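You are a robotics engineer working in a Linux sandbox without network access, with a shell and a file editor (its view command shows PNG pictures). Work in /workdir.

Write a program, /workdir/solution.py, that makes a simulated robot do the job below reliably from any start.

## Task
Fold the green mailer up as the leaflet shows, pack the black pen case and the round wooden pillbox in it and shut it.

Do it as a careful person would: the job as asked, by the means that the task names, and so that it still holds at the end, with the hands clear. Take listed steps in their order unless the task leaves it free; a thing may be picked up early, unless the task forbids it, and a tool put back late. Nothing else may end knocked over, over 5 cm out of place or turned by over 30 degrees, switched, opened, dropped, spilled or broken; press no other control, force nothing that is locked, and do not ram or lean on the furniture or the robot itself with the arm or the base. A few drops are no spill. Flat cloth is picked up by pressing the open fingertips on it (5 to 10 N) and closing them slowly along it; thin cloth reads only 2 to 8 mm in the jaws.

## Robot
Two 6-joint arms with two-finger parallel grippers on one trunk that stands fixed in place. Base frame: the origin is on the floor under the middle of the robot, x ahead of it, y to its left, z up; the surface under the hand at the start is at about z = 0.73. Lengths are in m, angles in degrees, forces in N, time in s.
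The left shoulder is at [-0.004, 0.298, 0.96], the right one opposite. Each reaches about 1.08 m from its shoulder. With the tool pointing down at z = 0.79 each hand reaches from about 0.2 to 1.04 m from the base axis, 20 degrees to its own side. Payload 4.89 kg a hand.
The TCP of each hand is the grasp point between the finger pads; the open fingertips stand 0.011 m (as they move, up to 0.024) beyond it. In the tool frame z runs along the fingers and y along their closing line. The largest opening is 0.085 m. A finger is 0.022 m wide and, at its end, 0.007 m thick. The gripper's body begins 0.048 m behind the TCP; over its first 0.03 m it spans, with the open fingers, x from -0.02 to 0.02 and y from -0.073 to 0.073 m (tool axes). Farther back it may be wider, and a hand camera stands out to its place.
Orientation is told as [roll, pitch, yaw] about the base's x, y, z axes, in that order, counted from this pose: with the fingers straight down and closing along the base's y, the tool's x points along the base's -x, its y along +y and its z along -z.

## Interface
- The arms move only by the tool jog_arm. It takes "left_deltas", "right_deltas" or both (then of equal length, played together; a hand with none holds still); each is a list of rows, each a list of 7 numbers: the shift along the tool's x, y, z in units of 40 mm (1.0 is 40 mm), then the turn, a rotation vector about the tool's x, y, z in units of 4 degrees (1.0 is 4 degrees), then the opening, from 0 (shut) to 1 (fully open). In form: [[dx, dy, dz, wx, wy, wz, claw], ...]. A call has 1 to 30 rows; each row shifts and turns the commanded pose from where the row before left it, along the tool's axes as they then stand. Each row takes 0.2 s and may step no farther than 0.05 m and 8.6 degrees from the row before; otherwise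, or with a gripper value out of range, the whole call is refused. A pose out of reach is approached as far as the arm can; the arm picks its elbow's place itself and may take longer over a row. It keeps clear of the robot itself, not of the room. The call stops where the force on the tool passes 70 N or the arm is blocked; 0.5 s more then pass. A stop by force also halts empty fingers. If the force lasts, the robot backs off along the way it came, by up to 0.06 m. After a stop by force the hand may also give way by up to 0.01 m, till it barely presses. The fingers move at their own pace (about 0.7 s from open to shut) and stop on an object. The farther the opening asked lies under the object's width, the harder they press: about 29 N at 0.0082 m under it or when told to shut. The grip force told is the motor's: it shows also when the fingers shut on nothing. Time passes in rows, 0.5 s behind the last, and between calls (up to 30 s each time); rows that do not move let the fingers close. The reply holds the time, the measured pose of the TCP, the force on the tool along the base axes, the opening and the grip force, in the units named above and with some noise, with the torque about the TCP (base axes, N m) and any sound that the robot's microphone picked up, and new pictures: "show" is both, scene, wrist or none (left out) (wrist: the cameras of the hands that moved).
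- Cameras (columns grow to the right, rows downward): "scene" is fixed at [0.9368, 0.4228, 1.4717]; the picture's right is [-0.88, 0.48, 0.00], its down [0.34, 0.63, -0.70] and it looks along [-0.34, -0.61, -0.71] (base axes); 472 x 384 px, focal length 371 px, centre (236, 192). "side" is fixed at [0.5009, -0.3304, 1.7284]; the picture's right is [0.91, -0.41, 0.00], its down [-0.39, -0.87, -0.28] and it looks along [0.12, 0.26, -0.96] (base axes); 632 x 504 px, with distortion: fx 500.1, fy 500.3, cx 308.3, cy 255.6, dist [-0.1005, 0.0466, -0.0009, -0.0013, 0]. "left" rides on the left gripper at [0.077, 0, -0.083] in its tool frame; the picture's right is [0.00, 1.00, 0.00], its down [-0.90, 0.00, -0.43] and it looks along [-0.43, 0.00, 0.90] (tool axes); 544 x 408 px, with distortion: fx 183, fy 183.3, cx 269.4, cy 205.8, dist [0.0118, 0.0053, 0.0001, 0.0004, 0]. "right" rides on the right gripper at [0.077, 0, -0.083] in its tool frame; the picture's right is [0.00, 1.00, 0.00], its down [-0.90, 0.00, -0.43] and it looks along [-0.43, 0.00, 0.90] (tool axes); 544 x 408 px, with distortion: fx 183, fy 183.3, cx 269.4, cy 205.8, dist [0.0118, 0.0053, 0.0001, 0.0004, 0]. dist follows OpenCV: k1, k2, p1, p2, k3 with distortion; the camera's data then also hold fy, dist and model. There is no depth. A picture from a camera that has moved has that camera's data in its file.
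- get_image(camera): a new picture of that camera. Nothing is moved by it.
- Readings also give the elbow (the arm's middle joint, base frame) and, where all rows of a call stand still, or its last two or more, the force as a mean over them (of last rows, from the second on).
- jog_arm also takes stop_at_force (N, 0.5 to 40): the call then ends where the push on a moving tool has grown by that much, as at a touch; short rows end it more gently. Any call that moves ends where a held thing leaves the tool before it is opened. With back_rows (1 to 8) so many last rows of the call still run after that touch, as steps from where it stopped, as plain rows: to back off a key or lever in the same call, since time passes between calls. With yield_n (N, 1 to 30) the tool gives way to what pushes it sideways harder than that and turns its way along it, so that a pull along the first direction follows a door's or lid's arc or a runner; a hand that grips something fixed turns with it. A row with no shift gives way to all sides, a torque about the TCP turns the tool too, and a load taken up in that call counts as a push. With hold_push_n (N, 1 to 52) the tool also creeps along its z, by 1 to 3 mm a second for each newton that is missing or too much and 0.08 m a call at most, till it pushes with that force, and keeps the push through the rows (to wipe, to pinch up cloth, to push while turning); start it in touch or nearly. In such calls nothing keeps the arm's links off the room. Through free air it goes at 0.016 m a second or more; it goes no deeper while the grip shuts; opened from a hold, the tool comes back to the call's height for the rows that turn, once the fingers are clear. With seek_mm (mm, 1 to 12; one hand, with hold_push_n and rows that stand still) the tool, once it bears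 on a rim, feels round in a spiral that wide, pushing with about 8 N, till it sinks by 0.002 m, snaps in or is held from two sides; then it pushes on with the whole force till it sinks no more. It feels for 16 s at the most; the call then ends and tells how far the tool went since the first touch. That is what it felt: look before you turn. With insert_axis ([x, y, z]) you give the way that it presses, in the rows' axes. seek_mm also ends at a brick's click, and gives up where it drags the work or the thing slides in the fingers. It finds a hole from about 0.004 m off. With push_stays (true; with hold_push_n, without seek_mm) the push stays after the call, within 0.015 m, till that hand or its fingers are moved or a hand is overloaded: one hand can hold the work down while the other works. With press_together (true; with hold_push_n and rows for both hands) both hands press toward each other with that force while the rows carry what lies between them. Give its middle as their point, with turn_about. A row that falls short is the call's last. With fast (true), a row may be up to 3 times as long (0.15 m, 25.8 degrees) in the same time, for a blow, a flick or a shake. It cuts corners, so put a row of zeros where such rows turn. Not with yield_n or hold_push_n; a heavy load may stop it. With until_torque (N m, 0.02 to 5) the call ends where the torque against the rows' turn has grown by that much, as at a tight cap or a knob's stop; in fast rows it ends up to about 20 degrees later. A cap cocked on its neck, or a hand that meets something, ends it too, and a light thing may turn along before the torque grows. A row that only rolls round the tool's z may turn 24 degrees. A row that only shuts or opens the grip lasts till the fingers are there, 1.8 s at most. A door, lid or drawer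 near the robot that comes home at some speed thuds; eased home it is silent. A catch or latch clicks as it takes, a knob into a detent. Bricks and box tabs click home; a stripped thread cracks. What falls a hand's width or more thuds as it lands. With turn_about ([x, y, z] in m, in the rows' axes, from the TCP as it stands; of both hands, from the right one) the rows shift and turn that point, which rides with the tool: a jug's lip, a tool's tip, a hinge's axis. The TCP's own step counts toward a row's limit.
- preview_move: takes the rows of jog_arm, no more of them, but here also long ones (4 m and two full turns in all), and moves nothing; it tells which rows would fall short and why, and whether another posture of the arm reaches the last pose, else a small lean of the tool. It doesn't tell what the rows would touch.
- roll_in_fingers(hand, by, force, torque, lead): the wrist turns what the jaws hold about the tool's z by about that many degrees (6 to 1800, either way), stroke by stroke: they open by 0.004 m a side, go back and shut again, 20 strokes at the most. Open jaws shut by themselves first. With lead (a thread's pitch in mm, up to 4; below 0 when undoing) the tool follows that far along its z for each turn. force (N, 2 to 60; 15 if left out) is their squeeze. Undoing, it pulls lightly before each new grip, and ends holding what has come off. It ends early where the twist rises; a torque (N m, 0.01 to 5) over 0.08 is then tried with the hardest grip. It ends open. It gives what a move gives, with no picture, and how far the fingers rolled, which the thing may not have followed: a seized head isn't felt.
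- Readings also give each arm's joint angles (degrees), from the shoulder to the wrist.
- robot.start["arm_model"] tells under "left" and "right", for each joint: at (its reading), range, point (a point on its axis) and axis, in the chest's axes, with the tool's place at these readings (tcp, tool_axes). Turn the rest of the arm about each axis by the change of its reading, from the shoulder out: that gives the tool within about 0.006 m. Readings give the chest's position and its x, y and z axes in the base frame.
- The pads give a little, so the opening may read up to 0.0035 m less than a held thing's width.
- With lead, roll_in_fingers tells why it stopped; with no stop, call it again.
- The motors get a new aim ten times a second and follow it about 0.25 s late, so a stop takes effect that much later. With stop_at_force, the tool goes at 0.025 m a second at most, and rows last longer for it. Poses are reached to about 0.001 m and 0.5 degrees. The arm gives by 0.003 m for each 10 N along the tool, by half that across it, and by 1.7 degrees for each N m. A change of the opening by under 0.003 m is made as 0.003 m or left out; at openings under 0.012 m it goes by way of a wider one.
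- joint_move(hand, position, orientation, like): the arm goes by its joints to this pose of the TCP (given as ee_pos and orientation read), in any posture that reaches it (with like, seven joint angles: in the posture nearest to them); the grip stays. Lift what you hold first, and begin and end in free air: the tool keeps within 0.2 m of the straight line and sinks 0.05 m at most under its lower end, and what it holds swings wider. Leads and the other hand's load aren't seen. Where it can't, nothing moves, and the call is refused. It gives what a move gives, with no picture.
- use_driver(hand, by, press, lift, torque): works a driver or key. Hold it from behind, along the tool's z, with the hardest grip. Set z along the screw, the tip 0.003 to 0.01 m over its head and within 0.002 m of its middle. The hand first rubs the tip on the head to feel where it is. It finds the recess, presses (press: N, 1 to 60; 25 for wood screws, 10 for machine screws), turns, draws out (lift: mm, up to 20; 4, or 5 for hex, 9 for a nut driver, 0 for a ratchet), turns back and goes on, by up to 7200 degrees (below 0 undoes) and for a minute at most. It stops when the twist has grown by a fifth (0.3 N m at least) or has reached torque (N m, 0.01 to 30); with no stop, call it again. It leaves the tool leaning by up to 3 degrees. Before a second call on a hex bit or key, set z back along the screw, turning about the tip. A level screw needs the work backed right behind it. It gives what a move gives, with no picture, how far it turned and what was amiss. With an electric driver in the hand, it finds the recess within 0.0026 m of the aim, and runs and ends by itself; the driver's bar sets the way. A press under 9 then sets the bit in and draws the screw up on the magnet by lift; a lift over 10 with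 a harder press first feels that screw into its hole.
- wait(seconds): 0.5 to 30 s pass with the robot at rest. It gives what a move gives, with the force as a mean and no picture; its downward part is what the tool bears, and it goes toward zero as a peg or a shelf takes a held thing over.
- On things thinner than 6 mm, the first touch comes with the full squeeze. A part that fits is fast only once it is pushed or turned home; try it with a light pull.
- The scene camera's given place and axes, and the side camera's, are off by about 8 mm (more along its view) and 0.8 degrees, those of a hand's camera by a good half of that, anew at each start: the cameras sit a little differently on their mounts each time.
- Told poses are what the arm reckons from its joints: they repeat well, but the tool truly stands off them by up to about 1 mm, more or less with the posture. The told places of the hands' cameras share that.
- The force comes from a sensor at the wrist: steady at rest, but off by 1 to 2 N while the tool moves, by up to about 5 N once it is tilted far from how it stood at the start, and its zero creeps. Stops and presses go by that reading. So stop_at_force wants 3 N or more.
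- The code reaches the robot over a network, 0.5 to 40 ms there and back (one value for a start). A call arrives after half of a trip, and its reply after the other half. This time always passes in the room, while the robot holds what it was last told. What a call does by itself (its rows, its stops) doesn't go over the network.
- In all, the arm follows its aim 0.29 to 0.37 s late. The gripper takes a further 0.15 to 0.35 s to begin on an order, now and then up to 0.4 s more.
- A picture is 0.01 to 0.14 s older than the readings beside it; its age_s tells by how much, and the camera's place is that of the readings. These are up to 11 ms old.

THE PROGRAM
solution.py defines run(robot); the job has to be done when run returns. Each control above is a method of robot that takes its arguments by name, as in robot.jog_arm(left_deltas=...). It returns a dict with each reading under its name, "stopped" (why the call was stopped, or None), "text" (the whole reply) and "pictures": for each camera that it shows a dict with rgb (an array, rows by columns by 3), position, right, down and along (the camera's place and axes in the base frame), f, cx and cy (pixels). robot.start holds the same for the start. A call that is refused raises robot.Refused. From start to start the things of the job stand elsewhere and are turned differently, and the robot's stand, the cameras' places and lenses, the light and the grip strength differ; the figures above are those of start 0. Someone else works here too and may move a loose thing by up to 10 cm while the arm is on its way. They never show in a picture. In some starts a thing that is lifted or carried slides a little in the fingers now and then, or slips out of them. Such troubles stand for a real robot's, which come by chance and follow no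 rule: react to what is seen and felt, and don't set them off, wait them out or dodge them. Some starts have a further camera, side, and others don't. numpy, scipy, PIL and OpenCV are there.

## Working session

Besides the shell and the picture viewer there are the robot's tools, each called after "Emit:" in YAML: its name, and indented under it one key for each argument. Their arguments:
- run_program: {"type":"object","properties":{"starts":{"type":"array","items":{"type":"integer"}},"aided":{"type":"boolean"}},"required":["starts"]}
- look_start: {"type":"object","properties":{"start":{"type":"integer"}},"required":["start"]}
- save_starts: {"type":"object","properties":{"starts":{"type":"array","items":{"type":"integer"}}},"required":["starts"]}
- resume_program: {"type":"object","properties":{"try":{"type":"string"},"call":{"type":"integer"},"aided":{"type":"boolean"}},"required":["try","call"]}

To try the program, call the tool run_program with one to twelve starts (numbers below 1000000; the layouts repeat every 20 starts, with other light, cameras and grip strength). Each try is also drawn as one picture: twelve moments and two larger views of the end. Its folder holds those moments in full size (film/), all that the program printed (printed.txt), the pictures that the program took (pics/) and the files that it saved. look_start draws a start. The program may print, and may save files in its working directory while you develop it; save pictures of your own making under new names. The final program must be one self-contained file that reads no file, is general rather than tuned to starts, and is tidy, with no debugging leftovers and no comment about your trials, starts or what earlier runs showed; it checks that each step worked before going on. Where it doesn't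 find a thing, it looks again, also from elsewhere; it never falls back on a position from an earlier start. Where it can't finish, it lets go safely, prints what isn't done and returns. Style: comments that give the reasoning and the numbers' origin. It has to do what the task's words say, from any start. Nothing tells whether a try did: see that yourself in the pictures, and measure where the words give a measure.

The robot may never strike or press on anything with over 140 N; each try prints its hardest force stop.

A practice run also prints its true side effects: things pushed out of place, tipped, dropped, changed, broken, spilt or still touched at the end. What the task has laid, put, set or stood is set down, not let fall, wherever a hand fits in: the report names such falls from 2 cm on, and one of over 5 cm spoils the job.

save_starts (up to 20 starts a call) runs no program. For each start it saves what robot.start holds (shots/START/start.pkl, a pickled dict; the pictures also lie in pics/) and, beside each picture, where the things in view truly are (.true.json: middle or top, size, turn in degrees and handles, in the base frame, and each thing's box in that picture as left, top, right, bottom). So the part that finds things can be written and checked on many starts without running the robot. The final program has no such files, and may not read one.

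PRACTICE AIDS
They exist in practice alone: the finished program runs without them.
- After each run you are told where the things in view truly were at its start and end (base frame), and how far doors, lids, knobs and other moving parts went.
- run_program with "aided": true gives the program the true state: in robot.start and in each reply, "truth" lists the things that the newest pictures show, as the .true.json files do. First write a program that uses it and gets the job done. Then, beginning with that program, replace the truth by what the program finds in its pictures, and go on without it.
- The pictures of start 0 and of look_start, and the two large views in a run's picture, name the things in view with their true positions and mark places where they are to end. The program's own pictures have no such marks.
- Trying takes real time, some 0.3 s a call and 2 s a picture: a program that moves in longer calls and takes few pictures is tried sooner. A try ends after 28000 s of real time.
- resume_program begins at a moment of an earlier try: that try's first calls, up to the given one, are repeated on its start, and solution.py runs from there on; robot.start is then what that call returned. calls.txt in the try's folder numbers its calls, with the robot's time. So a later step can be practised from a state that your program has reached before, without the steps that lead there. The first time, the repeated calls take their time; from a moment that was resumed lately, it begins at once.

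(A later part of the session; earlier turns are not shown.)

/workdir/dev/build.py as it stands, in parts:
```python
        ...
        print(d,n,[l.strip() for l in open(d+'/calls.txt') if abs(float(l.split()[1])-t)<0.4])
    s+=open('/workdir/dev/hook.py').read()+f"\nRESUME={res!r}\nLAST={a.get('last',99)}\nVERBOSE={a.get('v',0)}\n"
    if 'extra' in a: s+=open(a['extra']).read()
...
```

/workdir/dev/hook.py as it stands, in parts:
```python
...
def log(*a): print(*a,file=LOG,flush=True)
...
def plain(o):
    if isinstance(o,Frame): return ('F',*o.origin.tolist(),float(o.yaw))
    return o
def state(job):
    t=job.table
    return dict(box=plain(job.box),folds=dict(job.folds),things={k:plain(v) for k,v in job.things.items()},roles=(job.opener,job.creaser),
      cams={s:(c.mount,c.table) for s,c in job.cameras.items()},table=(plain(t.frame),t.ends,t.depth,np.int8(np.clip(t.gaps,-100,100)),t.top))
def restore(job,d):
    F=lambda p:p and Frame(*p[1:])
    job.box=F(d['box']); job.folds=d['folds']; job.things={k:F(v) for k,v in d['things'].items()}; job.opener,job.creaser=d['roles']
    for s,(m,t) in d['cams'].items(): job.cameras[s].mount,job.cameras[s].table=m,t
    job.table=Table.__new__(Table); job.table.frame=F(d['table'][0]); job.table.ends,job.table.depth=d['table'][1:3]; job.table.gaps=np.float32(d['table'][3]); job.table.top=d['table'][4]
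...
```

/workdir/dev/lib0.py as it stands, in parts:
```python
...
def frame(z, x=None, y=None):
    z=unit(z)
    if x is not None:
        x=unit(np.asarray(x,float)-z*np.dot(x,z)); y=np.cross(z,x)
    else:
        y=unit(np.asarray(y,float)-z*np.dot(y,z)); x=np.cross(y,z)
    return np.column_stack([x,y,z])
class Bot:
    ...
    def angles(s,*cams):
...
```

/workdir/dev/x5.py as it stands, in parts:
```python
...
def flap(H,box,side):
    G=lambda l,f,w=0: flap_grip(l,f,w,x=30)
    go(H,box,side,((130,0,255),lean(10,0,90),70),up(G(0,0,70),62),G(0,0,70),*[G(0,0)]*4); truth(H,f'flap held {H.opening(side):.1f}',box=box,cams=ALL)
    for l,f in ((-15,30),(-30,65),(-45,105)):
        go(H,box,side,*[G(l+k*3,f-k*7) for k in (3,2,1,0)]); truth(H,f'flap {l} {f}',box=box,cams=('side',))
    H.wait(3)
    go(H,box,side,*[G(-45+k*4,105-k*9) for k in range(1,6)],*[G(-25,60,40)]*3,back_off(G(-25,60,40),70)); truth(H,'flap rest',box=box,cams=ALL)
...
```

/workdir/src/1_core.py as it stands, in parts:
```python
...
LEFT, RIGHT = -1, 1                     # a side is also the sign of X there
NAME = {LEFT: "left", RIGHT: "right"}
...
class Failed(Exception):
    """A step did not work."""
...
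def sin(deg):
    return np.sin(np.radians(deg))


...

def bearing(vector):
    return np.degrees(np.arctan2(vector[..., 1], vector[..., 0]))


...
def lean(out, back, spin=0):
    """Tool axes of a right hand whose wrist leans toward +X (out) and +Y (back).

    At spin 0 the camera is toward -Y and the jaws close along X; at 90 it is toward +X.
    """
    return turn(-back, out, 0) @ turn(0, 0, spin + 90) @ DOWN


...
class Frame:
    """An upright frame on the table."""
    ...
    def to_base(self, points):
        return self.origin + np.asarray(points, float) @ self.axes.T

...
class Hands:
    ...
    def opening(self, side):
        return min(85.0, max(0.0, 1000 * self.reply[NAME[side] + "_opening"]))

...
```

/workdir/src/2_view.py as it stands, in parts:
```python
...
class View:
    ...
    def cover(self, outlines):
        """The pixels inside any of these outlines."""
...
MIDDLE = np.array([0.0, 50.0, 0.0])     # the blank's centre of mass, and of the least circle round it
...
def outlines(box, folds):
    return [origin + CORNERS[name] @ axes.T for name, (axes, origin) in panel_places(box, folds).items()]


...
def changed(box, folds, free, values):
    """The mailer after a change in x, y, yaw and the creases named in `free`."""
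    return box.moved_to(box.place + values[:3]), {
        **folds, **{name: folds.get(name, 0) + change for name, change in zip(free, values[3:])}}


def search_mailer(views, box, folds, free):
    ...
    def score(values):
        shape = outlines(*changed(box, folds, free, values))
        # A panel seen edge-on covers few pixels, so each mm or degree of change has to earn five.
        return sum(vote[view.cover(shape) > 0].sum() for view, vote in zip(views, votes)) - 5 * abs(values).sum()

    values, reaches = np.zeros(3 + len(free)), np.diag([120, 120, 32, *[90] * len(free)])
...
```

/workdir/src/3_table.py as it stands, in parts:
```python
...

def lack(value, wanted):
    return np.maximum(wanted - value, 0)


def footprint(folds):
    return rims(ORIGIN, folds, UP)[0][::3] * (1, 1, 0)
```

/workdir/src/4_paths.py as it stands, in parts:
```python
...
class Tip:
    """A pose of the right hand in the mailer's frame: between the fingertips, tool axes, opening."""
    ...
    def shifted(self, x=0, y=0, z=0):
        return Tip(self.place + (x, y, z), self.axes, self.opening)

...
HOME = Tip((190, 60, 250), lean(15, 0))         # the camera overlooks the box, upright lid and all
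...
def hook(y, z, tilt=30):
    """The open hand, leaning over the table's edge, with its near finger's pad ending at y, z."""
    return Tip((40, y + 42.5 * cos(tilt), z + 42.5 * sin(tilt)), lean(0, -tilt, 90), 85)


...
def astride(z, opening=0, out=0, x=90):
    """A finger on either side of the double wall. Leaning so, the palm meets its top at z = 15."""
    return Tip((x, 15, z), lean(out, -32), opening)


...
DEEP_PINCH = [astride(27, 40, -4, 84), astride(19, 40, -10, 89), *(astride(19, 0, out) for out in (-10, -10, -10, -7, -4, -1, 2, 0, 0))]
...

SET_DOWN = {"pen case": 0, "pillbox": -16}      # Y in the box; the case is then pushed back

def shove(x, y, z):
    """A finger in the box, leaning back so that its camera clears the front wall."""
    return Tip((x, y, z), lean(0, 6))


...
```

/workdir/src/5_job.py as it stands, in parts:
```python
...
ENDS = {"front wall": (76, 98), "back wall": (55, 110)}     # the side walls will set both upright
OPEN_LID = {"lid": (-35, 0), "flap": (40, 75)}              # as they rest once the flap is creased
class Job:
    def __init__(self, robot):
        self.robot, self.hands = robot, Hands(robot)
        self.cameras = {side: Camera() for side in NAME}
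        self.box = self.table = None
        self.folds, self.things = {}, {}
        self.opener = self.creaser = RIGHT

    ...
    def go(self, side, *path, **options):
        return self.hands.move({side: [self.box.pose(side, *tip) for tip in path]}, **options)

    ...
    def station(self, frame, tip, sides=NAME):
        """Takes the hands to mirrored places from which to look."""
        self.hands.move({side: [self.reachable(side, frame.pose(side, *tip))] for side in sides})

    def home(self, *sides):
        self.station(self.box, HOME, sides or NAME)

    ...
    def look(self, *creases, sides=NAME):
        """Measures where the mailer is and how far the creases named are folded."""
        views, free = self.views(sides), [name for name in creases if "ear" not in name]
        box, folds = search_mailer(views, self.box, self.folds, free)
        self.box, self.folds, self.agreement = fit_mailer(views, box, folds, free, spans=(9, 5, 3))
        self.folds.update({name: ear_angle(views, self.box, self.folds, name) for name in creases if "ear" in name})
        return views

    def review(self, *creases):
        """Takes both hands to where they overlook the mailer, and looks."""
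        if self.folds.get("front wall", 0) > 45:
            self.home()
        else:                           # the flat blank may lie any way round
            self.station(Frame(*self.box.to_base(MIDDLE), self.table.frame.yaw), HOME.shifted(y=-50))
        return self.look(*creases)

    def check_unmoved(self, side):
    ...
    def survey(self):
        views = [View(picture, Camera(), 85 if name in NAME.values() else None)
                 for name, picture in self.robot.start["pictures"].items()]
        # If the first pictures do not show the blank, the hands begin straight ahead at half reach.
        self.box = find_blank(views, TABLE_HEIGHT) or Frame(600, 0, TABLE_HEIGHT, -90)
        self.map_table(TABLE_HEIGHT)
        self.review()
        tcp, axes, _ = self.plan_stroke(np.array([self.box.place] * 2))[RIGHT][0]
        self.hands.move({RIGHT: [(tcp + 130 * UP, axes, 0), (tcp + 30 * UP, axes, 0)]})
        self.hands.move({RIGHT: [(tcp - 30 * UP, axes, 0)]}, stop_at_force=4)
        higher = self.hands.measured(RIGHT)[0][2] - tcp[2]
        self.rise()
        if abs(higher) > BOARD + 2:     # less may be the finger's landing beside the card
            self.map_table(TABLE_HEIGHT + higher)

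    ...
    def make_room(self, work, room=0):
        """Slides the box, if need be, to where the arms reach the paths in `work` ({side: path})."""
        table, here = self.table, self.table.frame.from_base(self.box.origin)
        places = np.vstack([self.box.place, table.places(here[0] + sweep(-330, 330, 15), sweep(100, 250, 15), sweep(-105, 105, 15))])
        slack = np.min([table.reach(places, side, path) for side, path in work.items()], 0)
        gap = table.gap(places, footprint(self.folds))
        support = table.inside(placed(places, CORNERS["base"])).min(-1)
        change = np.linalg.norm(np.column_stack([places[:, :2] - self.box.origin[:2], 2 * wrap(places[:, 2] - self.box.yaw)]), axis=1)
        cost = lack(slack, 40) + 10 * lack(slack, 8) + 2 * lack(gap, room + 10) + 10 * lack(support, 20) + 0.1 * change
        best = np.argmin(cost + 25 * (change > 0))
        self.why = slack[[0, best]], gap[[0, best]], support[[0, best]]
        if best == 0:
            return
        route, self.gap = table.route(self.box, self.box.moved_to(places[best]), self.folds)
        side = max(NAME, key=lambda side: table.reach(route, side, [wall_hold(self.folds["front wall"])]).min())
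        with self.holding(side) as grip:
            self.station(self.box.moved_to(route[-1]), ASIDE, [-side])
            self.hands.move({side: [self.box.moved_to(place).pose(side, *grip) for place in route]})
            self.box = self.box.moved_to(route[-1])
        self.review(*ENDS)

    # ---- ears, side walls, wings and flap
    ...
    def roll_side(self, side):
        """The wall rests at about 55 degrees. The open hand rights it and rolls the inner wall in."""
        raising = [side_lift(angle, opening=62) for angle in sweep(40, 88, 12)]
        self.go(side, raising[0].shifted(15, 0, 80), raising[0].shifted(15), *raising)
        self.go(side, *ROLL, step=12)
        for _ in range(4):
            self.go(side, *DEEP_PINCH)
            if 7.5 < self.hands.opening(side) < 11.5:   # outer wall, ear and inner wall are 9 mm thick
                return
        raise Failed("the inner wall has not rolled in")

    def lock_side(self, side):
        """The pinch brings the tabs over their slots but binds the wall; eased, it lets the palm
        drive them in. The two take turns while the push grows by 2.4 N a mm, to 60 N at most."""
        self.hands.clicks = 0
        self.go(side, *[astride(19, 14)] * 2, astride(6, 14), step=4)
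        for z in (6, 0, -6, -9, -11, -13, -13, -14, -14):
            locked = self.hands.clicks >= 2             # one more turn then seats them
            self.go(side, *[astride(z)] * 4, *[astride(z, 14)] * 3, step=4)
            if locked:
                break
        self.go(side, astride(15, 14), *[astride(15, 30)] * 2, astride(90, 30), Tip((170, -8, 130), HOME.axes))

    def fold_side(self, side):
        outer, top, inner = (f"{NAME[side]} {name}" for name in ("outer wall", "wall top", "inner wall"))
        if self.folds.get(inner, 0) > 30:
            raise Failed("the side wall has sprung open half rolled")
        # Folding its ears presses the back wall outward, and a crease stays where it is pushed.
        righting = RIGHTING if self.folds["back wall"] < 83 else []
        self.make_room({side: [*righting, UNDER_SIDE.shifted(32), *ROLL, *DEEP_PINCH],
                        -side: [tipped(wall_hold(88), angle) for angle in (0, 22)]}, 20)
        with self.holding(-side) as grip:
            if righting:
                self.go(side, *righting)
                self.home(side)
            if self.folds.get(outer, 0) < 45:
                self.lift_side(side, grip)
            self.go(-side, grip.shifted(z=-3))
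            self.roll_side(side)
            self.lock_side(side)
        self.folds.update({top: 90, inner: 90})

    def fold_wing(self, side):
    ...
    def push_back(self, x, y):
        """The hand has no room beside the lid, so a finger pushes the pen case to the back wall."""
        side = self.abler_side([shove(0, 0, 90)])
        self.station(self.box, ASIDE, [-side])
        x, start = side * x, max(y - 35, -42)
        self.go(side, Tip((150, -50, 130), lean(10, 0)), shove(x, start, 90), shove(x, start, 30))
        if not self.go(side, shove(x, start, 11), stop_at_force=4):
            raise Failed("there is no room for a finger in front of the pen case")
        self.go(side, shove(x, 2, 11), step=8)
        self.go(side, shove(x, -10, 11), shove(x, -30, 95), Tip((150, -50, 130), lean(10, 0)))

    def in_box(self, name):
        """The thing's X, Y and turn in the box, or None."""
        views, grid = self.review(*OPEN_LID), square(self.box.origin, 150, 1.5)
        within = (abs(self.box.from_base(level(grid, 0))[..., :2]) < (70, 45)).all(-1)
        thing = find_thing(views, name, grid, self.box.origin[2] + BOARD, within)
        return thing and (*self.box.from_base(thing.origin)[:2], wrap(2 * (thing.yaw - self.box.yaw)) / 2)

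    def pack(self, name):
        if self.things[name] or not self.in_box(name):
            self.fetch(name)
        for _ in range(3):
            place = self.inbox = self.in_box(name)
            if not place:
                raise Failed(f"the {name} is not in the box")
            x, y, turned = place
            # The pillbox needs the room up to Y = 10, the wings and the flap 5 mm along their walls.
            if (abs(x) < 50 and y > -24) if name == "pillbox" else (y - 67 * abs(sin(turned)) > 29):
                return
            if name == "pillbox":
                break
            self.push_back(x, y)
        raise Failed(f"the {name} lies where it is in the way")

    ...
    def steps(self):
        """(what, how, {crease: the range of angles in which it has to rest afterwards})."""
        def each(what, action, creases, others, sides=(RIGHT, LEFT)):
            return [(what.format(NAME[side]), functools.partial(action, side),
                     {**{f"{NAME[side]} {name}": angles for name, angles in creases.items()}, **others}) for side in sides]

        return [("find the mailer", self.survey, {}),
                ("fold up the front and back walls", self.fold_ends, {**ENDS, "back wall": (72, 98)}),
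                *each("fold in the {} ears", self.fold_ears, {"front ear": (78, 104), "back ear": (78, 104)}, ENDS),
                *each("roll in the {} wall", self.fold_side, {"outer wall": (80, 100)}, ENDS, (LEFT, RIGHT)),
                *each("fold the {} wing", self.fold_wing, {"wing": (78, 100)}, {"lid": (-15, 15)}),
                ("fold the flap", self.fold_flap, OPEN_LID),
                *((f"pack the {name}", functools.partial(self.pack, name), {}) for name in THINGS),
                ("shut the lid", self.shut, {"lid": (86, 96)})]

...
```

Emit:
run_program:
  starts: [120,118]
  aided: true

```text
start 120: the program ran to its end; ended at 666 s after 403 calls; force stops 0; side effects: none; picture: runs/046_start120/film.png
truly, at the start (base frame, m): green mailer middle [0.566, -0.071, 0.731], turned -107.0 degrees; black pen case middle [0.668, -0.344, 0.739], turned -121.0 degrees; green mailer inside top [0.57, -0.072, 0.733], turned -107.0 degrees; round wooden pillbox middle [0.546, -0.381, 0.74], turned -49.0 degrees; green mailer left wall top middle [0.613, 0.084, 0.731], turned to 0.0 degrees (shut 90.0, open 0.0); green mailer left outer wall middle [0.603, 0.05, 0.731], turned to -0.0 degrees (shut 90.0, open 0.0); green mailer left inner wall middle [0.623, 0.118, 0.731], turned to 0.0 degrees (shut 90.0, open 0.0); green mailer left back ear middle [0.683, 0.014, 0.731], turned to 0.0 degrees (shut 90.0, open 0.0); green mailer left front ear middle [0.516, 0.065, 0.731], turned to -0.0 degrees (shut 90.0, open 0.0); green mailer left lid wing middle [0.766, -0.021, 0.731], turned to 0.0 degrees (shut 90.0, open 0.0); green mailer back wall middle [0.651, -0.097, 0.731], turned to -0.0 degrees (shut 90.0, open 0.0);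 green mailer front wall middle [0.481, -0.045, 0.731], turned to 0.0 degrees (shut 90.0, open 0.0); green mailer lid middle [0.735, -0.122, 0.731], turned to -0.0 degrees (shut 90.0, open 0.0); green mailer right inner wall middle [0.509, -0.259, 0.731], turned to 0.0 degrees (shut 90.0, open 0.0); green mailer right back ear middle [0.616, -0.206, 0.731], turned to 0.0 degrees (shut 90.0, open 0.0); green mailer tuck flap middle [0.815, -0.146, 0.731], turned to -0.0 degrees (shut 90.0, open 0.0)
truly, at the end (base frame, m): green mailer middle [0.618, 0.013, 0.731], turned -58.0 degrees; black pen case middle [0.645, 0.032, 0.742], turned -58.0 degrees; green mailer inside top [0.621, 0.015, 0.733], turned -58.0 degrees; round wooden pillbox middle [0.546, -0.381, 0.74], turned -49.0 degrees; green mailer right lid wing middle [0.706, -0.03, 0.856], turned to 87.4 degrees (shut 90.0, open 0.0); green mailer tuck flap middle [0.683, 0.054, 0.925], turned to 50.1 degrees (shut 90.0, open 0.0); green mailer right wall top middle [0.666, -0.064, 0.797], turned to 85.7 degrees (shut 90.0, open 0.0); green mailer right front ear middle [0.639, -0.081, 0.763], turned to 89.5 degrees (shut 90.0, open 0.0); green mailer right outer wall middle [0.667, -0.067, 0.764], turned to 89.6 degrees (shut 90.0, open 0.0); green mailer left lid wing middle [0.617, 0.111, 0.856], turned to 87.3 degrees (shut 90.0, open 0.0); green mailer right inner wall middle [0.664, -0.061, 0.765], turned to 93.7 degrees (shut 90.0, open 0.0); green mailer lid middle [0.681, 0.052, 0.849], turned to -18.4 degrees (shut 90.0, open 0.0); green mailer right back ear middle [0.692, -0.047, 0.763], turned to 89.5 degrees (shut 90.0, open 0.0); green mailer front wall middle [0.569, -0.018, 0.764], turned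 to 89.4 degrees (shut 90.0, open 0.0); green mailer left wall top middle [0.569, 0.089, 0.797], turned to 89.5 degrees (shut 90.0, open 0.0); green mailer back wall middle [0.666, 0.043, 0.764], turned to 89.5 degrees (shut 90.0, open 0.0)
truly, parts that move: green mailer left wall top turns from 90 (shut) to 0 (open) degrees: 0 at the start, -0.3 to 89.8 on the way, 89.5 at the end; green mailer left outer wall turns from 90 (shut) to 0 (open) degrees: -0 at the start, -0.8 to 90.6 on the way, 89.6 at the end; green mailer left inner wall turns from 90 (shut) to 0 (open) degrees: 0 at the start, 0 to 122.9 on the way, 89.8 at the end; green mailer left back ear turns from 90 (shut) to 0 (open) degrees: 0 at the start, -19.8 to 161.6 on the way, 89.5 at the end; green mailer left front ear turns from 90 (shut) to 0 (open) degrees: -0 at the start, -22.1 to 167.8 on the way, 89.5 at the end; green mailer left lid wing turns from 90 (shut) to 0 (open) degrees: 0 at the start, 0 to 158.1 on the way, 87.3 at the end; green mailer back wall turns from 90 (shut) to 0 (open) degrees: -0 at the start, -0 to 144.8 on the way, 89.5 at the end; green mailer front wall turns from 90 (shut) to 0 (open) degrees: 0 at the start, 0 to 146 on the way, 89.4 at the end
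Trying again: the pen case lies where it is in the way.
Trying again: the pen case lies where it is in the way.
Given up: the pen case lies where it is in the way. Not done: pack the pen case; pack the pillbox; shut the lid.

start 118: the program ran to its end; ended at 494 s after 272 calls; force stops 0; side effects: none; picture: runs/046_start118/film.png
truly, at the start (base frame, m): green mailer middle [0.74, 0.266, 0.731], turned 84.0 degrees; black pen case middle [0.912, -0.005, 0.739], turned 162.0 degrees; green mailer inside top [0.736, 0.266, 0.733], turned 84.0 degrees; round wooden pillbox middle [0.97, 0.078, 0.74], turned -74.0 degrees; green mailer right lid wing middle [0.575, 0.39, 0.731], turned to 0.0 degrees (shut 90.0, open 0.0); green mailer lid middle [0.564, 0.284, 0.731], turned to -0.0 degrees (shut 90.0, open 0.0); green mailer tuck flap middle [0.481, 0.293, 0.731], turned to -0.0 degrees (shut 90.0, open 0.0); green mailer right back ear middle [0.665, 0.389, 0.731], turned to 0.0 degrees (shut 90.0, open 0.0); green mailer back wall middle [0.651, 0.275, 0.731], turned to -0.0 degrees (shut 90.0, open 0.0); green mailer left lid wing middle [0.553, 0.179, 0.731], turned to 0.0 degrees (shut 90.0, open 0.0); green mailer left inner wall middle [0.719, 0.07, 0.731], turned to 0.0 degrees (shut 90.0, open 0.0); green mailer right outer wall middle [0.753, 0.391, 0.731], turned to -0.0 degrees (shut 90.0, open 0.0); green mailer left back ear middle [0.641, 0.161, 0.731], turned to 0.0 degrees (shut 90.0, open 0.0); green mailer right wall top middle [0.757, 0.427, 0.731], turned to 0.0 degrees (shut 90.0, open 0.0); green mailer left wall top middle [0.723, 0.105, 0.731], turned to -0.0 degrees (shut 90.0, open 0.0); green mailer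 right inner wall middle [0.76, 0.462, 0.731], turned to 0.0 degrees (shut 90.0, open 0.0)
truly, at the end (base frame, m): green mailer middle [0.608, 0.31, 0.731], turned -61.0 degrees; black pen case middle [0.912, -0.005, 0.739], turned 162.0 degrees; green mailer inside top [0.611, 0.312, 0.733], turned -61.0 degrees; round wooden pillbox middle [0.97, 0.078, 0.74], turned -74.0 degrees; green mailer left lid wing middle [0.606, 0.431, 0.852], turned to 0.1 degrees (shut 90.0, open 0.0); green mailer right lid wing middle [0.71, 0.246, 0.852], turned to 0.1 degrees (shut 90.0, open 0.0); green mailer tuck flap middle [0.659, 0.339, 0.935], turned to 1.0 degrees (shut 90.0, open 0.0); green mailer right wall top middle [0.652, 0.231, 0.797], turned to 82.6 degrees (shut 90.0, open 0.0); green mailer left wall top middle [0.564, 0.389, 0.797], turned to 89.9 degrees (shut 90.0, open 0.0); green mailer lid middle [0.658, 0.338, 0.851], turned to 0.0 degrees (shut 90.0, open 0.0); green mailer right outer wall middle [0.654, 0.228, 0.764], turned to 89.6 degrees (shut 90.0, open 0.0); green mailer left outer wall middle [0.562, 0.391, 0.764], turned to 89.6 degrees (shut 90.0, open 0.0); green mailer right inner wall middle [0.65, 0.235, 0.765], turned to 96.7 degrees (shut 90.0, open 0.0); green mailer right back ear middle [0.68, 0.247, 0.763], turned to 89.5 degrees (shut 90.0, open 0.0); green mailer left inner wall middle [0.565, 0.385, 0.765], turned to 89.5 degrees (shut 90.0, open 0.0); green mailer right front ear middle [0.624, 0.216, 0.763], turned to 89.5 degrees (shut 90.0, open 0.0)
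truly, parts that move: green mailer right lid wing turns from 90 (shut) to 0 (open) degrees: 0 at the start, 0 to 0.1 on the way, 0.1 at the end; green mailer lid turns from 90 (shut) to 0 (open) degrees: -0 at the start, -0 to 7.1 on the way, 0 at the end; green mailer tuck flap turns from 90 (shut) to 0 (open) degrees: -0 at the start, -0 to 1.7 on the way, 1 at the end; green mailer right back ear turns from 90 (shut) to 0 (open) degrees: 0 at the start, -22.2 to 157.7 on the way, 89.5 at the end; green mailer back wall turns from 90 (shut) to 0 (open) degrees: -0 at the start, -0 to 145.8 on the way, 89.2 at the end; green mailer left lid wing turns from 90 (shut) to 0 (open) degrees: 0 at the start, 0 to 0.2 on the way, 0.1 at the end; green mailer left inner wall turns from 90 (shut) to 0 (open) degrees: 0 at the start, 0 to 122.5 on the way, 89.5 at the end; green mailer right outer wall turns from 90 (shut) to 0 (open) degrees: -0 at the start, -0.1 to 90.4 on the way, 89.6 at the end
Trying again: the front wall rests at 109 degrees.
Trying again: the side wall has sprung open half rolled.
Given up: the side wall has sprung open half rolled. Not done: roll in the right wall; fold the right wing; fold the left wing; fold the flap; pack the pen case; pack the pillbox; shut the lid.
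```

```bash
cd /workdir; cat > dev/lg.sh <<'E'
#!/bin/bash
# compact log: lg.sh RUN [from-step]
for f in /workdir/runs/$1*/log.txt; do echo "=== $f"; grep -v '^      #' $f | awk -v s=${2:-0} '/^[0-9]+ /{on=($1>=s)} on' | grep -v 'look1\|left the tool\|as was asked\|so far' | sed -E 's/array|[()]//g; s/\| .*//; s/ +/ /g' | cut -c1-200; done
E
chmod +x dev/lg.sh; dev/lg.sh 046_start120 4; dev/lg.sh 046_start118
```

```text
=== /workdir/runs/046_start120/log.txt
4 roll in the left wall
 [look] t=284 [594.6 -36.6 -70.9] q=0.93 err=[ 0.2 -0.7] -0.1 tilt=0 F~86 B~69 
 >> 336.4 heard: click, click
 [look] t=350 [594.9 -36.3 -71.1] q=0.91 err=[ 0.3 -1.1] 0.1 tilt=0 outL~88 F~87 B~88 
 moved: why [72.5, 79.3], [16., 32.], dtype=float32, [81.4, 96.3] routegap 20.0 roles 1 1
5 roll in the right wall
 [look] t=372 [593.2 -5.9 -56. ] q=0.88 err=[ 0.8 -0.8] 0.0 tilt=0 F~88 B~88 
 >> 407.4 heard: click, click
 [look] t=421 [593.7 -5.6 -56.2] q=0.85 err=[-0.1 -0.8] 0.2 tilt=0 outR~88 F~89 B~90 
 moved: why [ 7.9, 50.1], [38.4, 48. ], dtype=float32, [96.7, 79.4] routegap 24.0 roles 1 1
6 fold the right wing
 [look] t=451 [594.8 -4.8 -56.3] q=0.82 err=[-0.3 -0.8] 0.3 tilt=0 wingR~87 lid~-1 
7 fold the left wing
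 [look] t=481 [596.5 -3.6 -55.8] q=0.83 err=[ 0.9 -1.2] -0.2 tilt=0 wingL~87 lid~-1 
8 fold the flap
 [look] t=517 [597.5 -2.4 -55.9] q=0.82 err=[ 1. -1.3] -0.1 tilt=0 lid~-19 flap~58 
9 pack the pen case
 find pen case 0.72 [ 324. , -133.3], -66 true [ 322.5, -132.9, 9. ], -65, 0
 [look] t=547 [599.9 -1.3 -55.5] q=0.82 err=[ 0.9 -1.7] 0.5 tilt=0 lid~-19 flap~59 
 find pen case 0.59 [0., 0.], 2 true [-1. , 0.8, 12. ], 1, 0
 [look] t=559 [605.9 2.6 -55.7] q=0.76 err=[ 0. -1.1] -0.3 tilt=0 lid~-19 flap~67 
 find pen case 0.56 [-0.2, 23.7], 2 true [-1.4, 25.3, 12. ], 1, 0
 [look] t=570 [609.4 5.6 -56.2] q=0.69 err=[ 1.1 -1.2] 0.2 tilt=0 lid~-17 flap~64 
 find pen case 0.58 [ 0., 27.], 2 true [-0.8, 26.5, 12. ], 0, 0
 !! FAILED the pen case lies where it is in the way ['pack:raise Failedf"the {name} lies where it ']
 <failed> t=580 [0.5, 1.5, 1. ], 0 B=89.5 F=89.3 beR=89.5 feR=89.5 flap=51.9 inR=93.7 lid=-18.3 outR=89.6 topL=89.5 topR=85.7 wingL=87.3 wingR=87.4 FL [-0.3 -1.1 -0.9] FR [ 0.2 -0.5 0.6] o=0.0,0.0
 PRINT Trying again: the pen case lies where it is in the way.
 [look] t=584 [611.5 7.5 -56.6] q=0.67 err=[ 1. -1.2] 0.6 tilt=0 
 [look] t=586 [612. 7.8 -56.7] q=0.70 err=[ 1. -1.8] 0.7 tilt=0 lid~-18 flap~193 
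 find pen case 0.58 [ 1.1, 26.2], 3 true [-0.9, 28.1, 12. ], 1, 0
 [look] t=589 [611.8 7.8 -56.6] q=0.70 err=[ 1.1 -1.7] 0.6 tilt=0 lid~-18 flap~191 
 find pen case 0.54 [-0.1, 27. ], 0 true [-0.7, 28.3, 12. ], 1, 0
 [look] t=601 [614. 10.1 -57.4] q=0.73 err=[ 0.4 -1.5] 0.4 tilt=0 lid~-16 flap~197 
 find pen case 0.59 [ 0.3, 28.3], 1 true [-1.3, 29.3, 12. ], 0, 0
 [look] t=612 [615.3 11.2 -57.4] q=0.77 err=[ 0.3 -1.8] 0.4 tilt=0 lid~-16 flap~198 
 find pen case 0.50 [-0.5, 27. ], 3 true [-0.9, 29.8, 12. ], 0, 0
 !! FAILED the pen case lies where it is in the way ['pack:raise Failedf"the {name} lies where it ']
 <failed> t=622 [-0. , -0.4, 1. ], 0 B=89.5 F=89.3 beR=89.5 feR=89.5 flap=50.6 inR=93.7 lid=-18.2 outR=89.6 topL=89.5 topR=85.7 wingL=87.3 wingR=87.4 FL [-0.1 -1. -1. ] FR [ 0.5 -0.5 0.8] o=0.0,0.0
 PRINT Trying again: the pen case lies where it is in the way.
 [look] t=626 [616.3 11.9 -57.5] q=0.76 err=[ 0. -1.6] 0.5 tilt=0 
 [look] t=628 [616.4 12. -57.6] q=0.74 err=[ 0.1 -1.7] 0.6 tilt=0 lid~-15 flap~198 
 find pen case 0.51 [ 0.2, 28.3], 1 true [-0.6, 30.8, 12. ], 1, 0
 [look] t=631 [616.4 12. -57.6] q=0.75 err=[ 0.1 -1.8] 0.6 tilt=0 lid~-15 flap~198 
 find pen case 0.51 [-0.6, 27. ], -1 true [-0.6, 30.7, 12. ], 1, 0
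 [look] t=643 [617.3 12.8 -57.7] q=0.80 err=[ 0.8 -2.1] -0.3 tilt=0 lid~-16 flap~197 
 find pen case 0.52 [ 0.2, 28.3], 1 true [-0.8, 30.9, 12. ], 0, 0
 [look] t=654 [617.9 13.3 -57.7] q=0.79 err=[ 0.6 -1.4] -0.3 tilt=0 lid~-16 flap~197 
 find pen case 0.50 [ 0.1, 28.3], 1 true [-1.6, 30.7, 12. ], 0, 0
 !! FAILED the pen case lies where it is in the way ['pack:raise Failedf"the {name} lies where it ']
 <failed> t=664 [ 0.3, -0.1, 1. ], 0 B=89.5 F=89.4 beR=89.5 feR=89.5 flap=50.1 inR=93.7 lid=-18.4 outR=89.6 topL=89.5 topR=85.7 wingL=87.3 wingR=87.4 FL [ 0.1 -0.3 -0.8] FR [ 0.2 -0.6 0.5] o=0.0,0.0
 PRINT Given up: the pen case lies where it is in the way. Not done: pack the pen case; pack the pillbox; shut the lid.
=== /workdir/runs/046_start118/log.txt
0 find the mailer
 find pen case 0.79 [-250.6, -196.2], 78 true [-251.2, -200.2, 9. ], 78, 0
 find pillbox 0.76 [-161.2, -243.1], -84 true [-162.6, -249.2, 10. ], 22, 0
 [look] t=18 [739.1 265.7 84. ] q=0.96 err=[ 0.4 -0.9] 0.0 tilt=0 
 table [387.8 388.2 -45. ] [-568.2 834.7] 435 mounts [ 4.8 -2.1 1.6 0. -0. 0.5] [-2.4 -2.6 -2.1 0. -0.2 -0.2]
 pen case [908. -4. 162.] [0.912, -0.005, 0.739], 162.0
 pillbox [964. 80. 0.] [0.97, 0.078, 0.74], -74.0
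1 fold up the front and back walls
 [look] t=31 [739.1 266.8 84. ] q=0.95 err=[-0.7 -0.9] -0.0 tilt=0 
 [look] t=45 [687.1 206.9 4.3] q=0.96 err=[0.9 0.1] -0.3 tilt=0 
 [look] t=51 [686.4 207.8 4.2] q=0.94 err=[ 1.5 -0.9] -0.2 tilt=0 
 [look] t=61 [683.6 202.6 -29.3] q=0.96 err=[0.2 0.5] 0.3 tilt=0 
 [look] t=68 [683.7 203.2 -29.3] q=0.94 err=[ 0.3 -0.1] 0.3 tilt=0 
 [look] t=76 [677.5 221.8 -40.6] q=0.98 err=[0.2 0.5] 0.6 tilt=0 
 [look] t=82 [677.4 222.3 -40.6] q=0.95 err=[0.6 0.2] 0.6 tilt=0 
 [look] t=90 [675.2 225.5 -43.3] q=0.98 err=[0.2 0.9] 0.3 tilt=0 
 [look] t=96 [675.2 226.2 -43.3] q=0.94 err=[0.8 0.4] 0.3 tilt=0 
 [look] t=103 [672.9 227.4 -44.3] q=0.98 err=[1. 0.5] 0.3 tilt=0 
 [look] t=137 [677.2 231.3 -43.7] q=0.94 err=[0.7 0.3] -0.3 tilt=0 B~37 
 [look] t=226 [679.7 231.6 -43.6] q=0.77 err=[-0. 0.5] 0.6 tilt=0 F~88 B~87 
 moved: why None routegap 42.387596 roles 1 -1
2 fold in the right ears
 [look] t=253 [702.8 254.7 -90. ] q=0.81 err=[0.7 0.2] 0.0 tilt=0 F~87 B~81 
 [look] t=291 [701. 254.8 -90.1] q=0.84 err=[0.8 1. ] 0.1 tilt=0 feR~92 beR~86 F~88 B~72 
 moved: why [-180.6, 57.4], [ 42.4, 102.3], dtype=float32, [36.7, 24.1] routegap 42.387596 roles 1 -1
3 fold in the left ears
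 [look] t=314 [701. 257.8 -59.8] q=0.85 err=[0.3 1. ] -0.2 tilt=0 F~88 B~72 
 [look] t=352 [700.2 257. -59.7] q=0.96 err=[0.4 0.7] -0.3 tilt=0 feL~92 beL~88 F~88 B~69 
 moved: why [-35.7, 90.8], [105.5, 51.9], dtype=float32, [21. , 51.3] routegap 49.537994 roles 1 -1
4 roll in the left wall
 [look] t=374 [605.2 310.7 -60.1] q=0.85 err=[ 0.5 -0.5] 0.1 tilt=0 F~88 B~70 
 >> 425.6 heard: click, click
 [look] t=439 [606.5 311.8 -60.7] q=0.86 err=[ 1.3 -1.4] 0.7 tilt=0 outL~89 F~87 B~89 
 moved: why [-33.5, 10.3], [ 51.9, 102.4], dtype=float32, [49.6, 21.3] routegap 56.725594 roles 1 -1
5 roll in the right wall
 >> 474.7 heard: click, click
 [look] t=489 [609.2 311.4 -60.7] q=0.72 err=[ 0.6 -1.7] -0.3 tilt=0 outR~90 F~109 B~90 
 PRINT Trying again: the front wall rests at 109 degrees.
 [look] t=491 [609.9 311.8 -60.7] q=0.74 err=[ 0.6 -2.5] -0.3 tilt=0 outR~89 F~87 B~90 
 !! FAILED the side wall has sprung open half rolled ['fold_side:raise Failed"the side wall has sprung o']
 <failed> t=491 [ 0.6, -2.5, 1. ], 0 beL=89.5 beR=89.5 feR=89.5 inL=89.5 inR=96.7 outL=89.6 outR=89.6 topL=89.9 topR=82.6 FL [ 0. -0.1 -1.2] FR [ 0.2 0.7 -0.5] o=0.0,0.0
 PRINT Trying again: the side wall has sprung open half rolled.
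 [look] t=494 [609.8 311.9 -60.7] q=0.77 err=[ 0.8 -2.5] -0.3 tilt=0 outR~89 F~87 B~90 
 !! FAILED the side wall has sprung open half rolled ['fold_side:raise Failed"the side wall has sprung o']
 <failed> t=494 [ 0.8, -2.5, 1. ], 0 beR=89.5 feR=89.5 inL=89.5 inR=96.7 outL=89.6 outR=89.6 topL=89.9 topR=82.6 FL [-0.2 0. -1.1] FR [-0.1 1. -0.7] o=0.0,0.0
 PRINT Given up: the side wall has sprung open half rolled. Not done: roll in the right wall; fold the right wing; fold the left wing; fold the flap; pack the pen case; pack the pillbox; shut the lid.
```

```bash
cd /workdir; for r in 046_start120 046_start118 044_start21; do echo == $r; grep -E 'astride|click' runs/$r/log.txt | cut -c1-100; done
```

```text
== 046_start120
      #173 t=328.3 FL [ 4.  -0.4 22.4] FR [-2.4  0.2  9.2] o=15.6,3.2 self.go(side, *[astride(19, 14
      #174 t=331.1 FL [ 0.  -3.  20.2] FR [-2.6 -0.6  9.6] o=14.0,3.2 self.go(side, *[astride(z)] * 
      #175 t=333.8 FL [-2.  -2.4 31.8] FR [-2.5 -1.4  9.4] o=14.4,2.8 self.go(side, *[astride(z)] * 
   >> 336.4 heard: click, click
      #176 t=336.4 FL [ 0.2 -2.  42.1] FR [-2.3 -0.5  9. ] o=14.4,2.8 self.go(side, *[astride(z)] * 
      #177 t=338.8 FL [-1.9 -2.1 46.7] FR [-2.  -0.6  9.1] o=14.4,2.8 self.go(side, *[astride(z)] * 
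      #178 t=341.9 FL [ 0.7 -0.7 -1. ] FR [-2.1 -2.  10.8] o=0.0,2.8 self.go(side, astride(15, 14), 
   >> 407.4 heard: click, click
      #215 t=407.4 FL [ 0.4 -0.1  4.6] FR [-1.2 -3.4 14.2] o=2.8,14.0 self.go(side, *[astride(19, 14
      #216 t=410.2 FL [ 0.7 -0.1  4.4] FR [-0.8 -1.2 14.2] o=3.2,14.0 self.go(side, *[astride(z)] * 
      #217 t=413.4 FL [-0.6 -1.6  6.6] FR [-0.6 -0.6  1.2] o=2.8,0.0 self.go(side, astride(15, 14), 
== 046_start118
      #220 t=417.7 FL [ 5.6 -0.2 23.3] FR [-2.9  2.6  5.4] o=14.9,3.1 self.go(side, *[astride(19, 14
      #221 t=420.5 FL [ 3.9  0.1 21.6] FR [-2.7  1.5  6. ] o=14.3,2.8 self.go(side, *[astride(z)] * 
      #222 t=423.0 FL [ 3.6 -0.4 33.6] FR [-2.7  1.4  5.4] o=14.3,2.8 self.go(side, *[astride(z)] * 
   >> 425.6 heard: click, click
      #223 t=425.6 FL [ 3.2  1.6 43. ] FR [-2.5  2.   5.9] o=14.3,2.8 self.go(side, *[astride(z)] * 
      #224 t=428.1 FL [ 2.2  1.6 50.1] FR [-2.8  2.7  5.1] o=14.3,2.8 self.go(side, *[astride(z)] * 
      #225 t=431.1 FL [ 0.3  0.1 -0.1] FR [-2.1  1.2  6.6] o=0.0,3.1 self.go(side, astride(15, 14), 
   >> 474.7 heard: click, click
      #248 t=474.7 FL [-1.9  0.3  5.9] FR [-2.1 -1.5  9.6] o=3.1,13.9 self.go(side, *[astride(19, 14
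      #249 t=477.8 FL [-1.1 -0.6  6.1] FR [-2.   0.4  8. ] o=3.1,14.3 self.go(side, *[astride(z)] * 
      #250 t=481.0 FL [-1.5 -1.   5.7] FR [ 0.3  1.1 -0.6] o=3.1,0.0 self.go(side, astride(15, 14), 
== 044_start21
      #146 t=286.6 FL [ 4.  -5.1 23.3] FR [-3.6  0.1  7.3] o=17.6,3.2 self.go(side, *[astride(19, 14
      #147 t=289.0 FL [ 3.4 -4.8 21.7] FR [-3.7 -0.7  7.1] o=12.0,2.8 self.go(side, *[astride(z)] * 
      #148 t=290.0 FL [-2.1 -0.6  0.6] FR [ 0.5 -1.   1.4] o=9.2,2.8 self.go(side, *[astride(z)] * 4
      #149 t=293.0 FL [-1.1 -6.  32.1] FR [4.2 0.1 6.5] o=14.0,2.8 self.go(side, *[astride(z)] * 4, 
   >> 295.6 heard: click, click
      #150 t=295.6 FL [-0.9 -5.9 40.8] FR [5.1 0.2 6.4] o=14.0,3.2 self.go(side, *[astride(z)] * 4, 
      #151 t=298.0 FL [-1.7 -5.4 45.5] FR [ 5.8 -0.1  7.5] o=14.4,3.2 self.go(side, *[astride(z)] * 
      #152 t=301.0 FL [-0.7  0.3  0.8] FR [ 2.2 -0.2  8.6] o=0.0,3.2 self.go(side, astride(15, 14), 
      #176 t=344.8 FL [-0.2  0.   7.7] FR [ 0.8 -0.5 15.8] o=2.8,14.0 self.go(side, *[astride(19, 14
   >> 347.4 heard: click, click
      #177 t=347.4 FL [-1.1 -0.4  7.5] FR [-1.2  0.9 13.5] o=3.2,14.0 self.go(side, *[astride(z)] * 
      #178 t=350.1 FL [-1.2 -0.4  7.2] FR [ 0.3  1.  25.8] o=3.2,14.0 self.go(side, *[astride(z)] * 
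      #179 t=353.1 FL [ 0.6 -0.2  7.7] FR [-0.7  0.2 -0.7] o=2.8,0.0 self.go(side, astride(15, 14), 
```

```bash
cd /workdir; python - <<'E'
p='src/2_view.py'; s=open(p).read()
s=s.replace("""        shape = outlines(*changed(box, folds, free, values))
        # A panel seen edge-on covers few pixels, so each mm or degree of change has to earn five.
        return sum(vote[view.cover(shape) > 0].sum() for view, vote in zip(views, votes)) - 5 * abs(values).sum()
""","""        place, angles = changed(box, folds, free, values)
        shape = outlines(place, angles)
        # A panel seen edge-on covers few pixels, so each mm or degree of change has to earn five.
        # No crease rests beyond 0.6 of a full fold, 108 degrees.
        price = 5 * abs(values).sum() + 200 * sum(lack(108, angles[name]) for name in free)
        return sum(vote[view.cover(shape) > 0].sum() for view, vote in zip(views, votes)) - price
""")
open(p,'w').write(s)
p='src/3_table.py'; s=open(p).read()
s=s.replace('''def lack(value, wanted):
    return np.maximum(wanted - value, 0)


''','')
open(p,'w').write(s)
p='src/1_core.py'; s=open(p).read()
s=s.replace('''def bearing(vector):''','''def lack(value, wanted):
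    return np.maximum(wanted - value, 0)


def bearing(vector):''')
open(p,'w').write(s)
p='src/4_paths.py'; s=open(p).read()
s=s.replace('''SET_DOWN = {"pen case": 0, "pillbox": -16} ''','''SET_DOWN = {"pen case": 0, "pillbox": -19} ''')
s=s.replace('''    """A finger in the box, leaning back so that its camera clears the front wall."""
    return Tip((x, y, z), lean(0, 6))''','''    """A finger in the box. The hand leans away from the front wall at first, then from the flap."""
    return Tip((x, y, z), lean(0, np.interp(y, [-40, 0], [6, -7])))''')
open(p,'w').write(s)
p='src/5_job.py'; s=open(p).read()
s=s.replace('''        if self.folds.get("front wall", 0) > 45:
            self.home()
        else:                           # the flat blank may lie any way round
            self.station(Frame(*self.box.to_base(MIDDLE), self.table.frame.yaw), HOME.shifted(y=-50))
        return self.look(*creases)
''','''        if self.folds.get("front wall", 0) < 45:        # the flat blank may lie any way round
            self.station(Frame(*self.box.to_base(MIDDLE), self.table.frame.yaw), HOME.shifted(y=-50))
            return self.look(*creases)
        self.home()
        return self.look(*dict.fromkeys([*creases, *(() if self.locked else ENDS)]))
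''')
s=s.replace("self.folds, self.things = {}, {}","self.folds, self.things, self.locked = {}, {}, set()")
s=s.replace("        self.review(*ENDS)\n","        self.review()\n")
s=s.replace('''            locked = self.hands.clicks >= 2             # one more turn then seats them
            self.go(side, *[astride(z)] * 4, *[astride(z, 14)] * 3, step=4)
            if locked:
                break
        self.go(side, astride(15, 14), *[astride(15, 30)] * 2, astride(90, 30), Tip((170, -8, 130), HOME.axes))
''','''            locked = self.hands.clicks >= 2             # one more turn, with 35 N at least, then seats them
            self.go(side, *[astride(z)] * 4, *[astride(z, 14)] * 3, step=4)
            if locked and z <= -6:
                break
        self.go(side, astride(15, 14), *[astride(15, 30)] * 2, astride(40, 30))
        return self.hands.clicks >= 2
''')
s=s.replace('''        for _ in range(4):
            self.go(side, *DEEP_PINCH)
            if 7.5 < self.hands.opening(side) < 11.5:   # outer wall, ear and inner wall are 9 mm thick
                return
        raise Failed("the inner wall has not rolled in")
''','''        self.hands.clicks = 0
        for _ in range(5):
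            self.go(side, *DEEP_PINCH)
            # Outer wall, ear and inner wall are 9 mm thick.
            if 7.5 < self.hands.opening(side) < 11.5 and self.lock_side(side):
                return
        raise Failed("the inner wall's tabs have not clicked home")
''')
s=s.replace('''        self.hands.clicks = 0
        self.go(side, *[astride(19, 14)] * 2''','''        self.go(side, *[astride(19, 14)] * 2''')
s=s.replace('''        if self.folds.get(inner, 0) > 30:
            raise Failed("the side wall has sprung open half rolled")
''','''        if side in self.locked:
            return
''')
s=s.replace('''            self.lock_side(side)
        self.folds.update({top: 90, inner: 90})
''','''            # The ears that it has caught now hold the front and back walls upright.
            self.locked.add(side)
            self.folds.update({outer: 90, top: 90, inner: 90, **dict.fromkeys(ENDS, 88)})
            self.go(side, astride(90, 30), Tip((170, -8, 130), HOME.axes))
''')
s=s.replace('''{"outer wall": (80, 100)}, ENDS, (LEFT, RIGHT))''','''{"outer wall": (80, 100)}, {}, (LEFT, RIGHT))''')
s=s.replace('''        self.go(side, shove(x, 2, 11), step=8)
        self.go(side, shove(x, -10, 11), shove(x, -30, 95)''','''        self.go(side, shove(x, 0, 11), shove(x, 6, 11), step=8)
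        self.go(side, shove(x, -10, 11), shove(x, -30, 95)''')
s=s.replace("self.review(*OPEN_LID), square","self.review(), square")
s=s.replace('''            # The pillbox needs the room up to Y = 10, the wings and the flap 5 mm along their walls.
            if (abs(x) < 50 and y > -24) if name == "pillbox" else (y - 67 * abs(sin(turned)) > 29):''','''            # The pillbox needs the room up to Y = 7, the wings and the flap 5 mm along their walls.
            if (abs(x) < 50 and y > -25) if name == "pillbox" else (y - 25 * abs(sin(turned)) > 27):''')
open(p,'w').write(s)
p='dev/hook.py'; s=open(p).read()
s=s.replace("return dict(box=plain(job.box),","return dict(locked=set(job.locked),box=plain(job.box),")
s=s.replace("    job.box=F(d['box']); job.folds","    job.locked=d.get('locked',{s for s in NAME if NAME[s]+' inner wall' in d['folds']}); job.box=F(d['box']); job.folds")
open(p,'w').write(s)
E
python dev/build.py v=1 resume=046_start120:9
```

```text
/workdir/runs/046_start120 277 ['275 517.2 s wait', '276 517.2 s get_image', '277 517.2 s get_image']
built 1581
```

Emit:
resume_program:
  try: "046_start120"
  call: 277
  aided: true

```text
start 120: the program ran to its end; ended at 586 s after 72 calls; force stops 0; side effects: none; picture: runs/047_start120/film.png
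truly, at the start (base frame, m): green mailer middle [0.566, -0.071, 0.731], turned -107.0 degrees; black pen case middle [0.668, -0.344, 0.739], turned -121.0 degrees; green mailer inside top [0.57, -0.072, 0.733], turned -107.0 degrees; round wooden pillbox middle [0.546, -0.381, 0.74], turned -49.0 degrees; green mailer left wall top middle [0.613, 0.084, 0.731], turned to 0.0 degrees (shut 90.0, open 0.0); green mailer left outer wall middle [0.603, 0.05, 0.731], turned to -0.0 degrees (shut 90.0, open 0.0); green mailer left inner wall middle [0.623, 0.118, 0.731], turned to 0.0 degrees (shut 90.0, open 0.0); green mailer left back ear middle [0.683, 0.014, 0.731], turned to 0.0 degrees (shut 90.0, open 0.0); green mailer left front ear middle [0.516, 0.065, 0.731], turned to -0.0 degrees (shut 90.0, open 0.0); green mailer left lid wing middle [0.766, -0.021, 0.731], turned to 0.0 degrees (shut 90.0, open 0.0); green mailer back wall middle [0.651, -0.097, 0.731], turned to -0.0 degrees (shut 90.0, open 0.0); green mailer front wall middle [0.481, -0.045, 0.731], turned to 0.0 degrees (shut 90.0, open 0.0); green mailer lid middle [0.735, -0.122, 0.731], turned to -0.0 degrees (shut 90.0, open 0.0); green mailer right inner wall middle [0.509, -0.259, 0.731], turned to 0.0 degrees (shut 90.0, open 0.0); green mailer right back ear middle [0.616, -0.206, 0.731], turned to 0.0 degrees (shut 90.0, open 0.0); green mailer tuck flap middle [0.815, -0.146, 0.731], turned to -0.0 degrees (shut 90.0, open 0.0)
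truly, at the end (base frame, m): green mailer middle [0.607, 0.003, 0.731], turned -56.0 degrees; black pen case middle [0.633, 0.024, 0.742], turned -56.0 degrees; green mailer inside top [0.61, 0.006, 0.733], turned -56.0 degrees; round wooden pillbox middle [0.546, -0.381, 0.74], turned -49.0 degrees; green mailer left lid wing middle [0.604, 0.101, 0.856], turned to 87.3 degrees (shut 90.0, open 0.0); green mailer right lid wing middle [0.696, -0.037, 0.856], turned to 87.4 degrees (shut 90.0, open 0.0); green mailer tuck flap middle [0.668, 0.044, 0.923], turned to 56.5 degrees (shut 90.0, open 0.0); green mailer left wall top middle [0.557, 0.079, 0.797], turned to 89.5 degrees (shut 90.0, open 0.0); green mailer right wall top middle [0.657, -0.072, 0.797], turned to 85.7 degrees (shut 90.0, open 0.0); green mailer lid middle [0.669, 0.044, 0.849], turned to -17.9 degrees (shut 90.0, open 0.0); green mailer left back ear middle [0.583, 0.096, 0.763], turned to 89.5 degrees (shut 90.0, open 0.0); green mailer right back ear middle [0.683, -0.054, 0.763], turned to 89.5 degrees (shut 90.0, open 0.0); green mailer left outer wall middle [0.555, 0.081, 0.764], turned to 89.6 degrees (shut 90.0, open 0.0); green mailer right outer wall middle [0.659, -0.075, 0.764], turned to 89.6 degrees (shut 90.0, open 0.0); green mailer left inner wall middle [0.559, 0.075, 0.765], turned to 89.8 degrees (shut 90.0, open 0.0); green mailer right inner wall middle [0.655, -0.069, 0.765], turned to 93.7 degrees (shut 90.0, open 0.0)
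truly, parts that move: green mailer left wall top turns from 90 (shut) to 0 (open) degrees: 0 at the start, -0.3 to 89.8 on the way, 89.5 at the end; green mailer left outer wall turns from 90 (shut) to 0 (open) degrees: -0 at the start, -0.8 to 90.6 on the way, 89.6 at the end; green mailer left inner wall turns from 90 (shut) to 0 (open) degrees: 0 at the start, 0 to 122.9 on the way, 89.8 at the end; green mailer left back ear turns from 90 (shut) to 0 (open) degrees: 0 at the start, -19.8 to 161.6 on the way, 89.5 at the end; green mailer left front ear turns from 90 (shut) to 0 (open) degrees: -0 at the start, -22.1 to 167.8 on the way, 89.5 at the end; green mailer left lid wing turns from 90 (shut) to 0 (open) degrees: 0 at the start, 0 to 158.1 on the way, 87.3 at the end; green mailer back wall turns from 90 (shut) to 0 (open) degrees: -0 at the start, -0 to 144.8 on the way, 89.6 at the end; green mailer front wall turns from 90 (shut) to 0 (open) degrees: 0 at the start, 0 to 146 on the way, 89.2 at the end
Trying again: the pen case is not in the box.
Trying again: the pen case is not in the box.
Given up: the pen case is not in the box. Not done: pack the pen case; pack the pillbox; shut the lid.
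```

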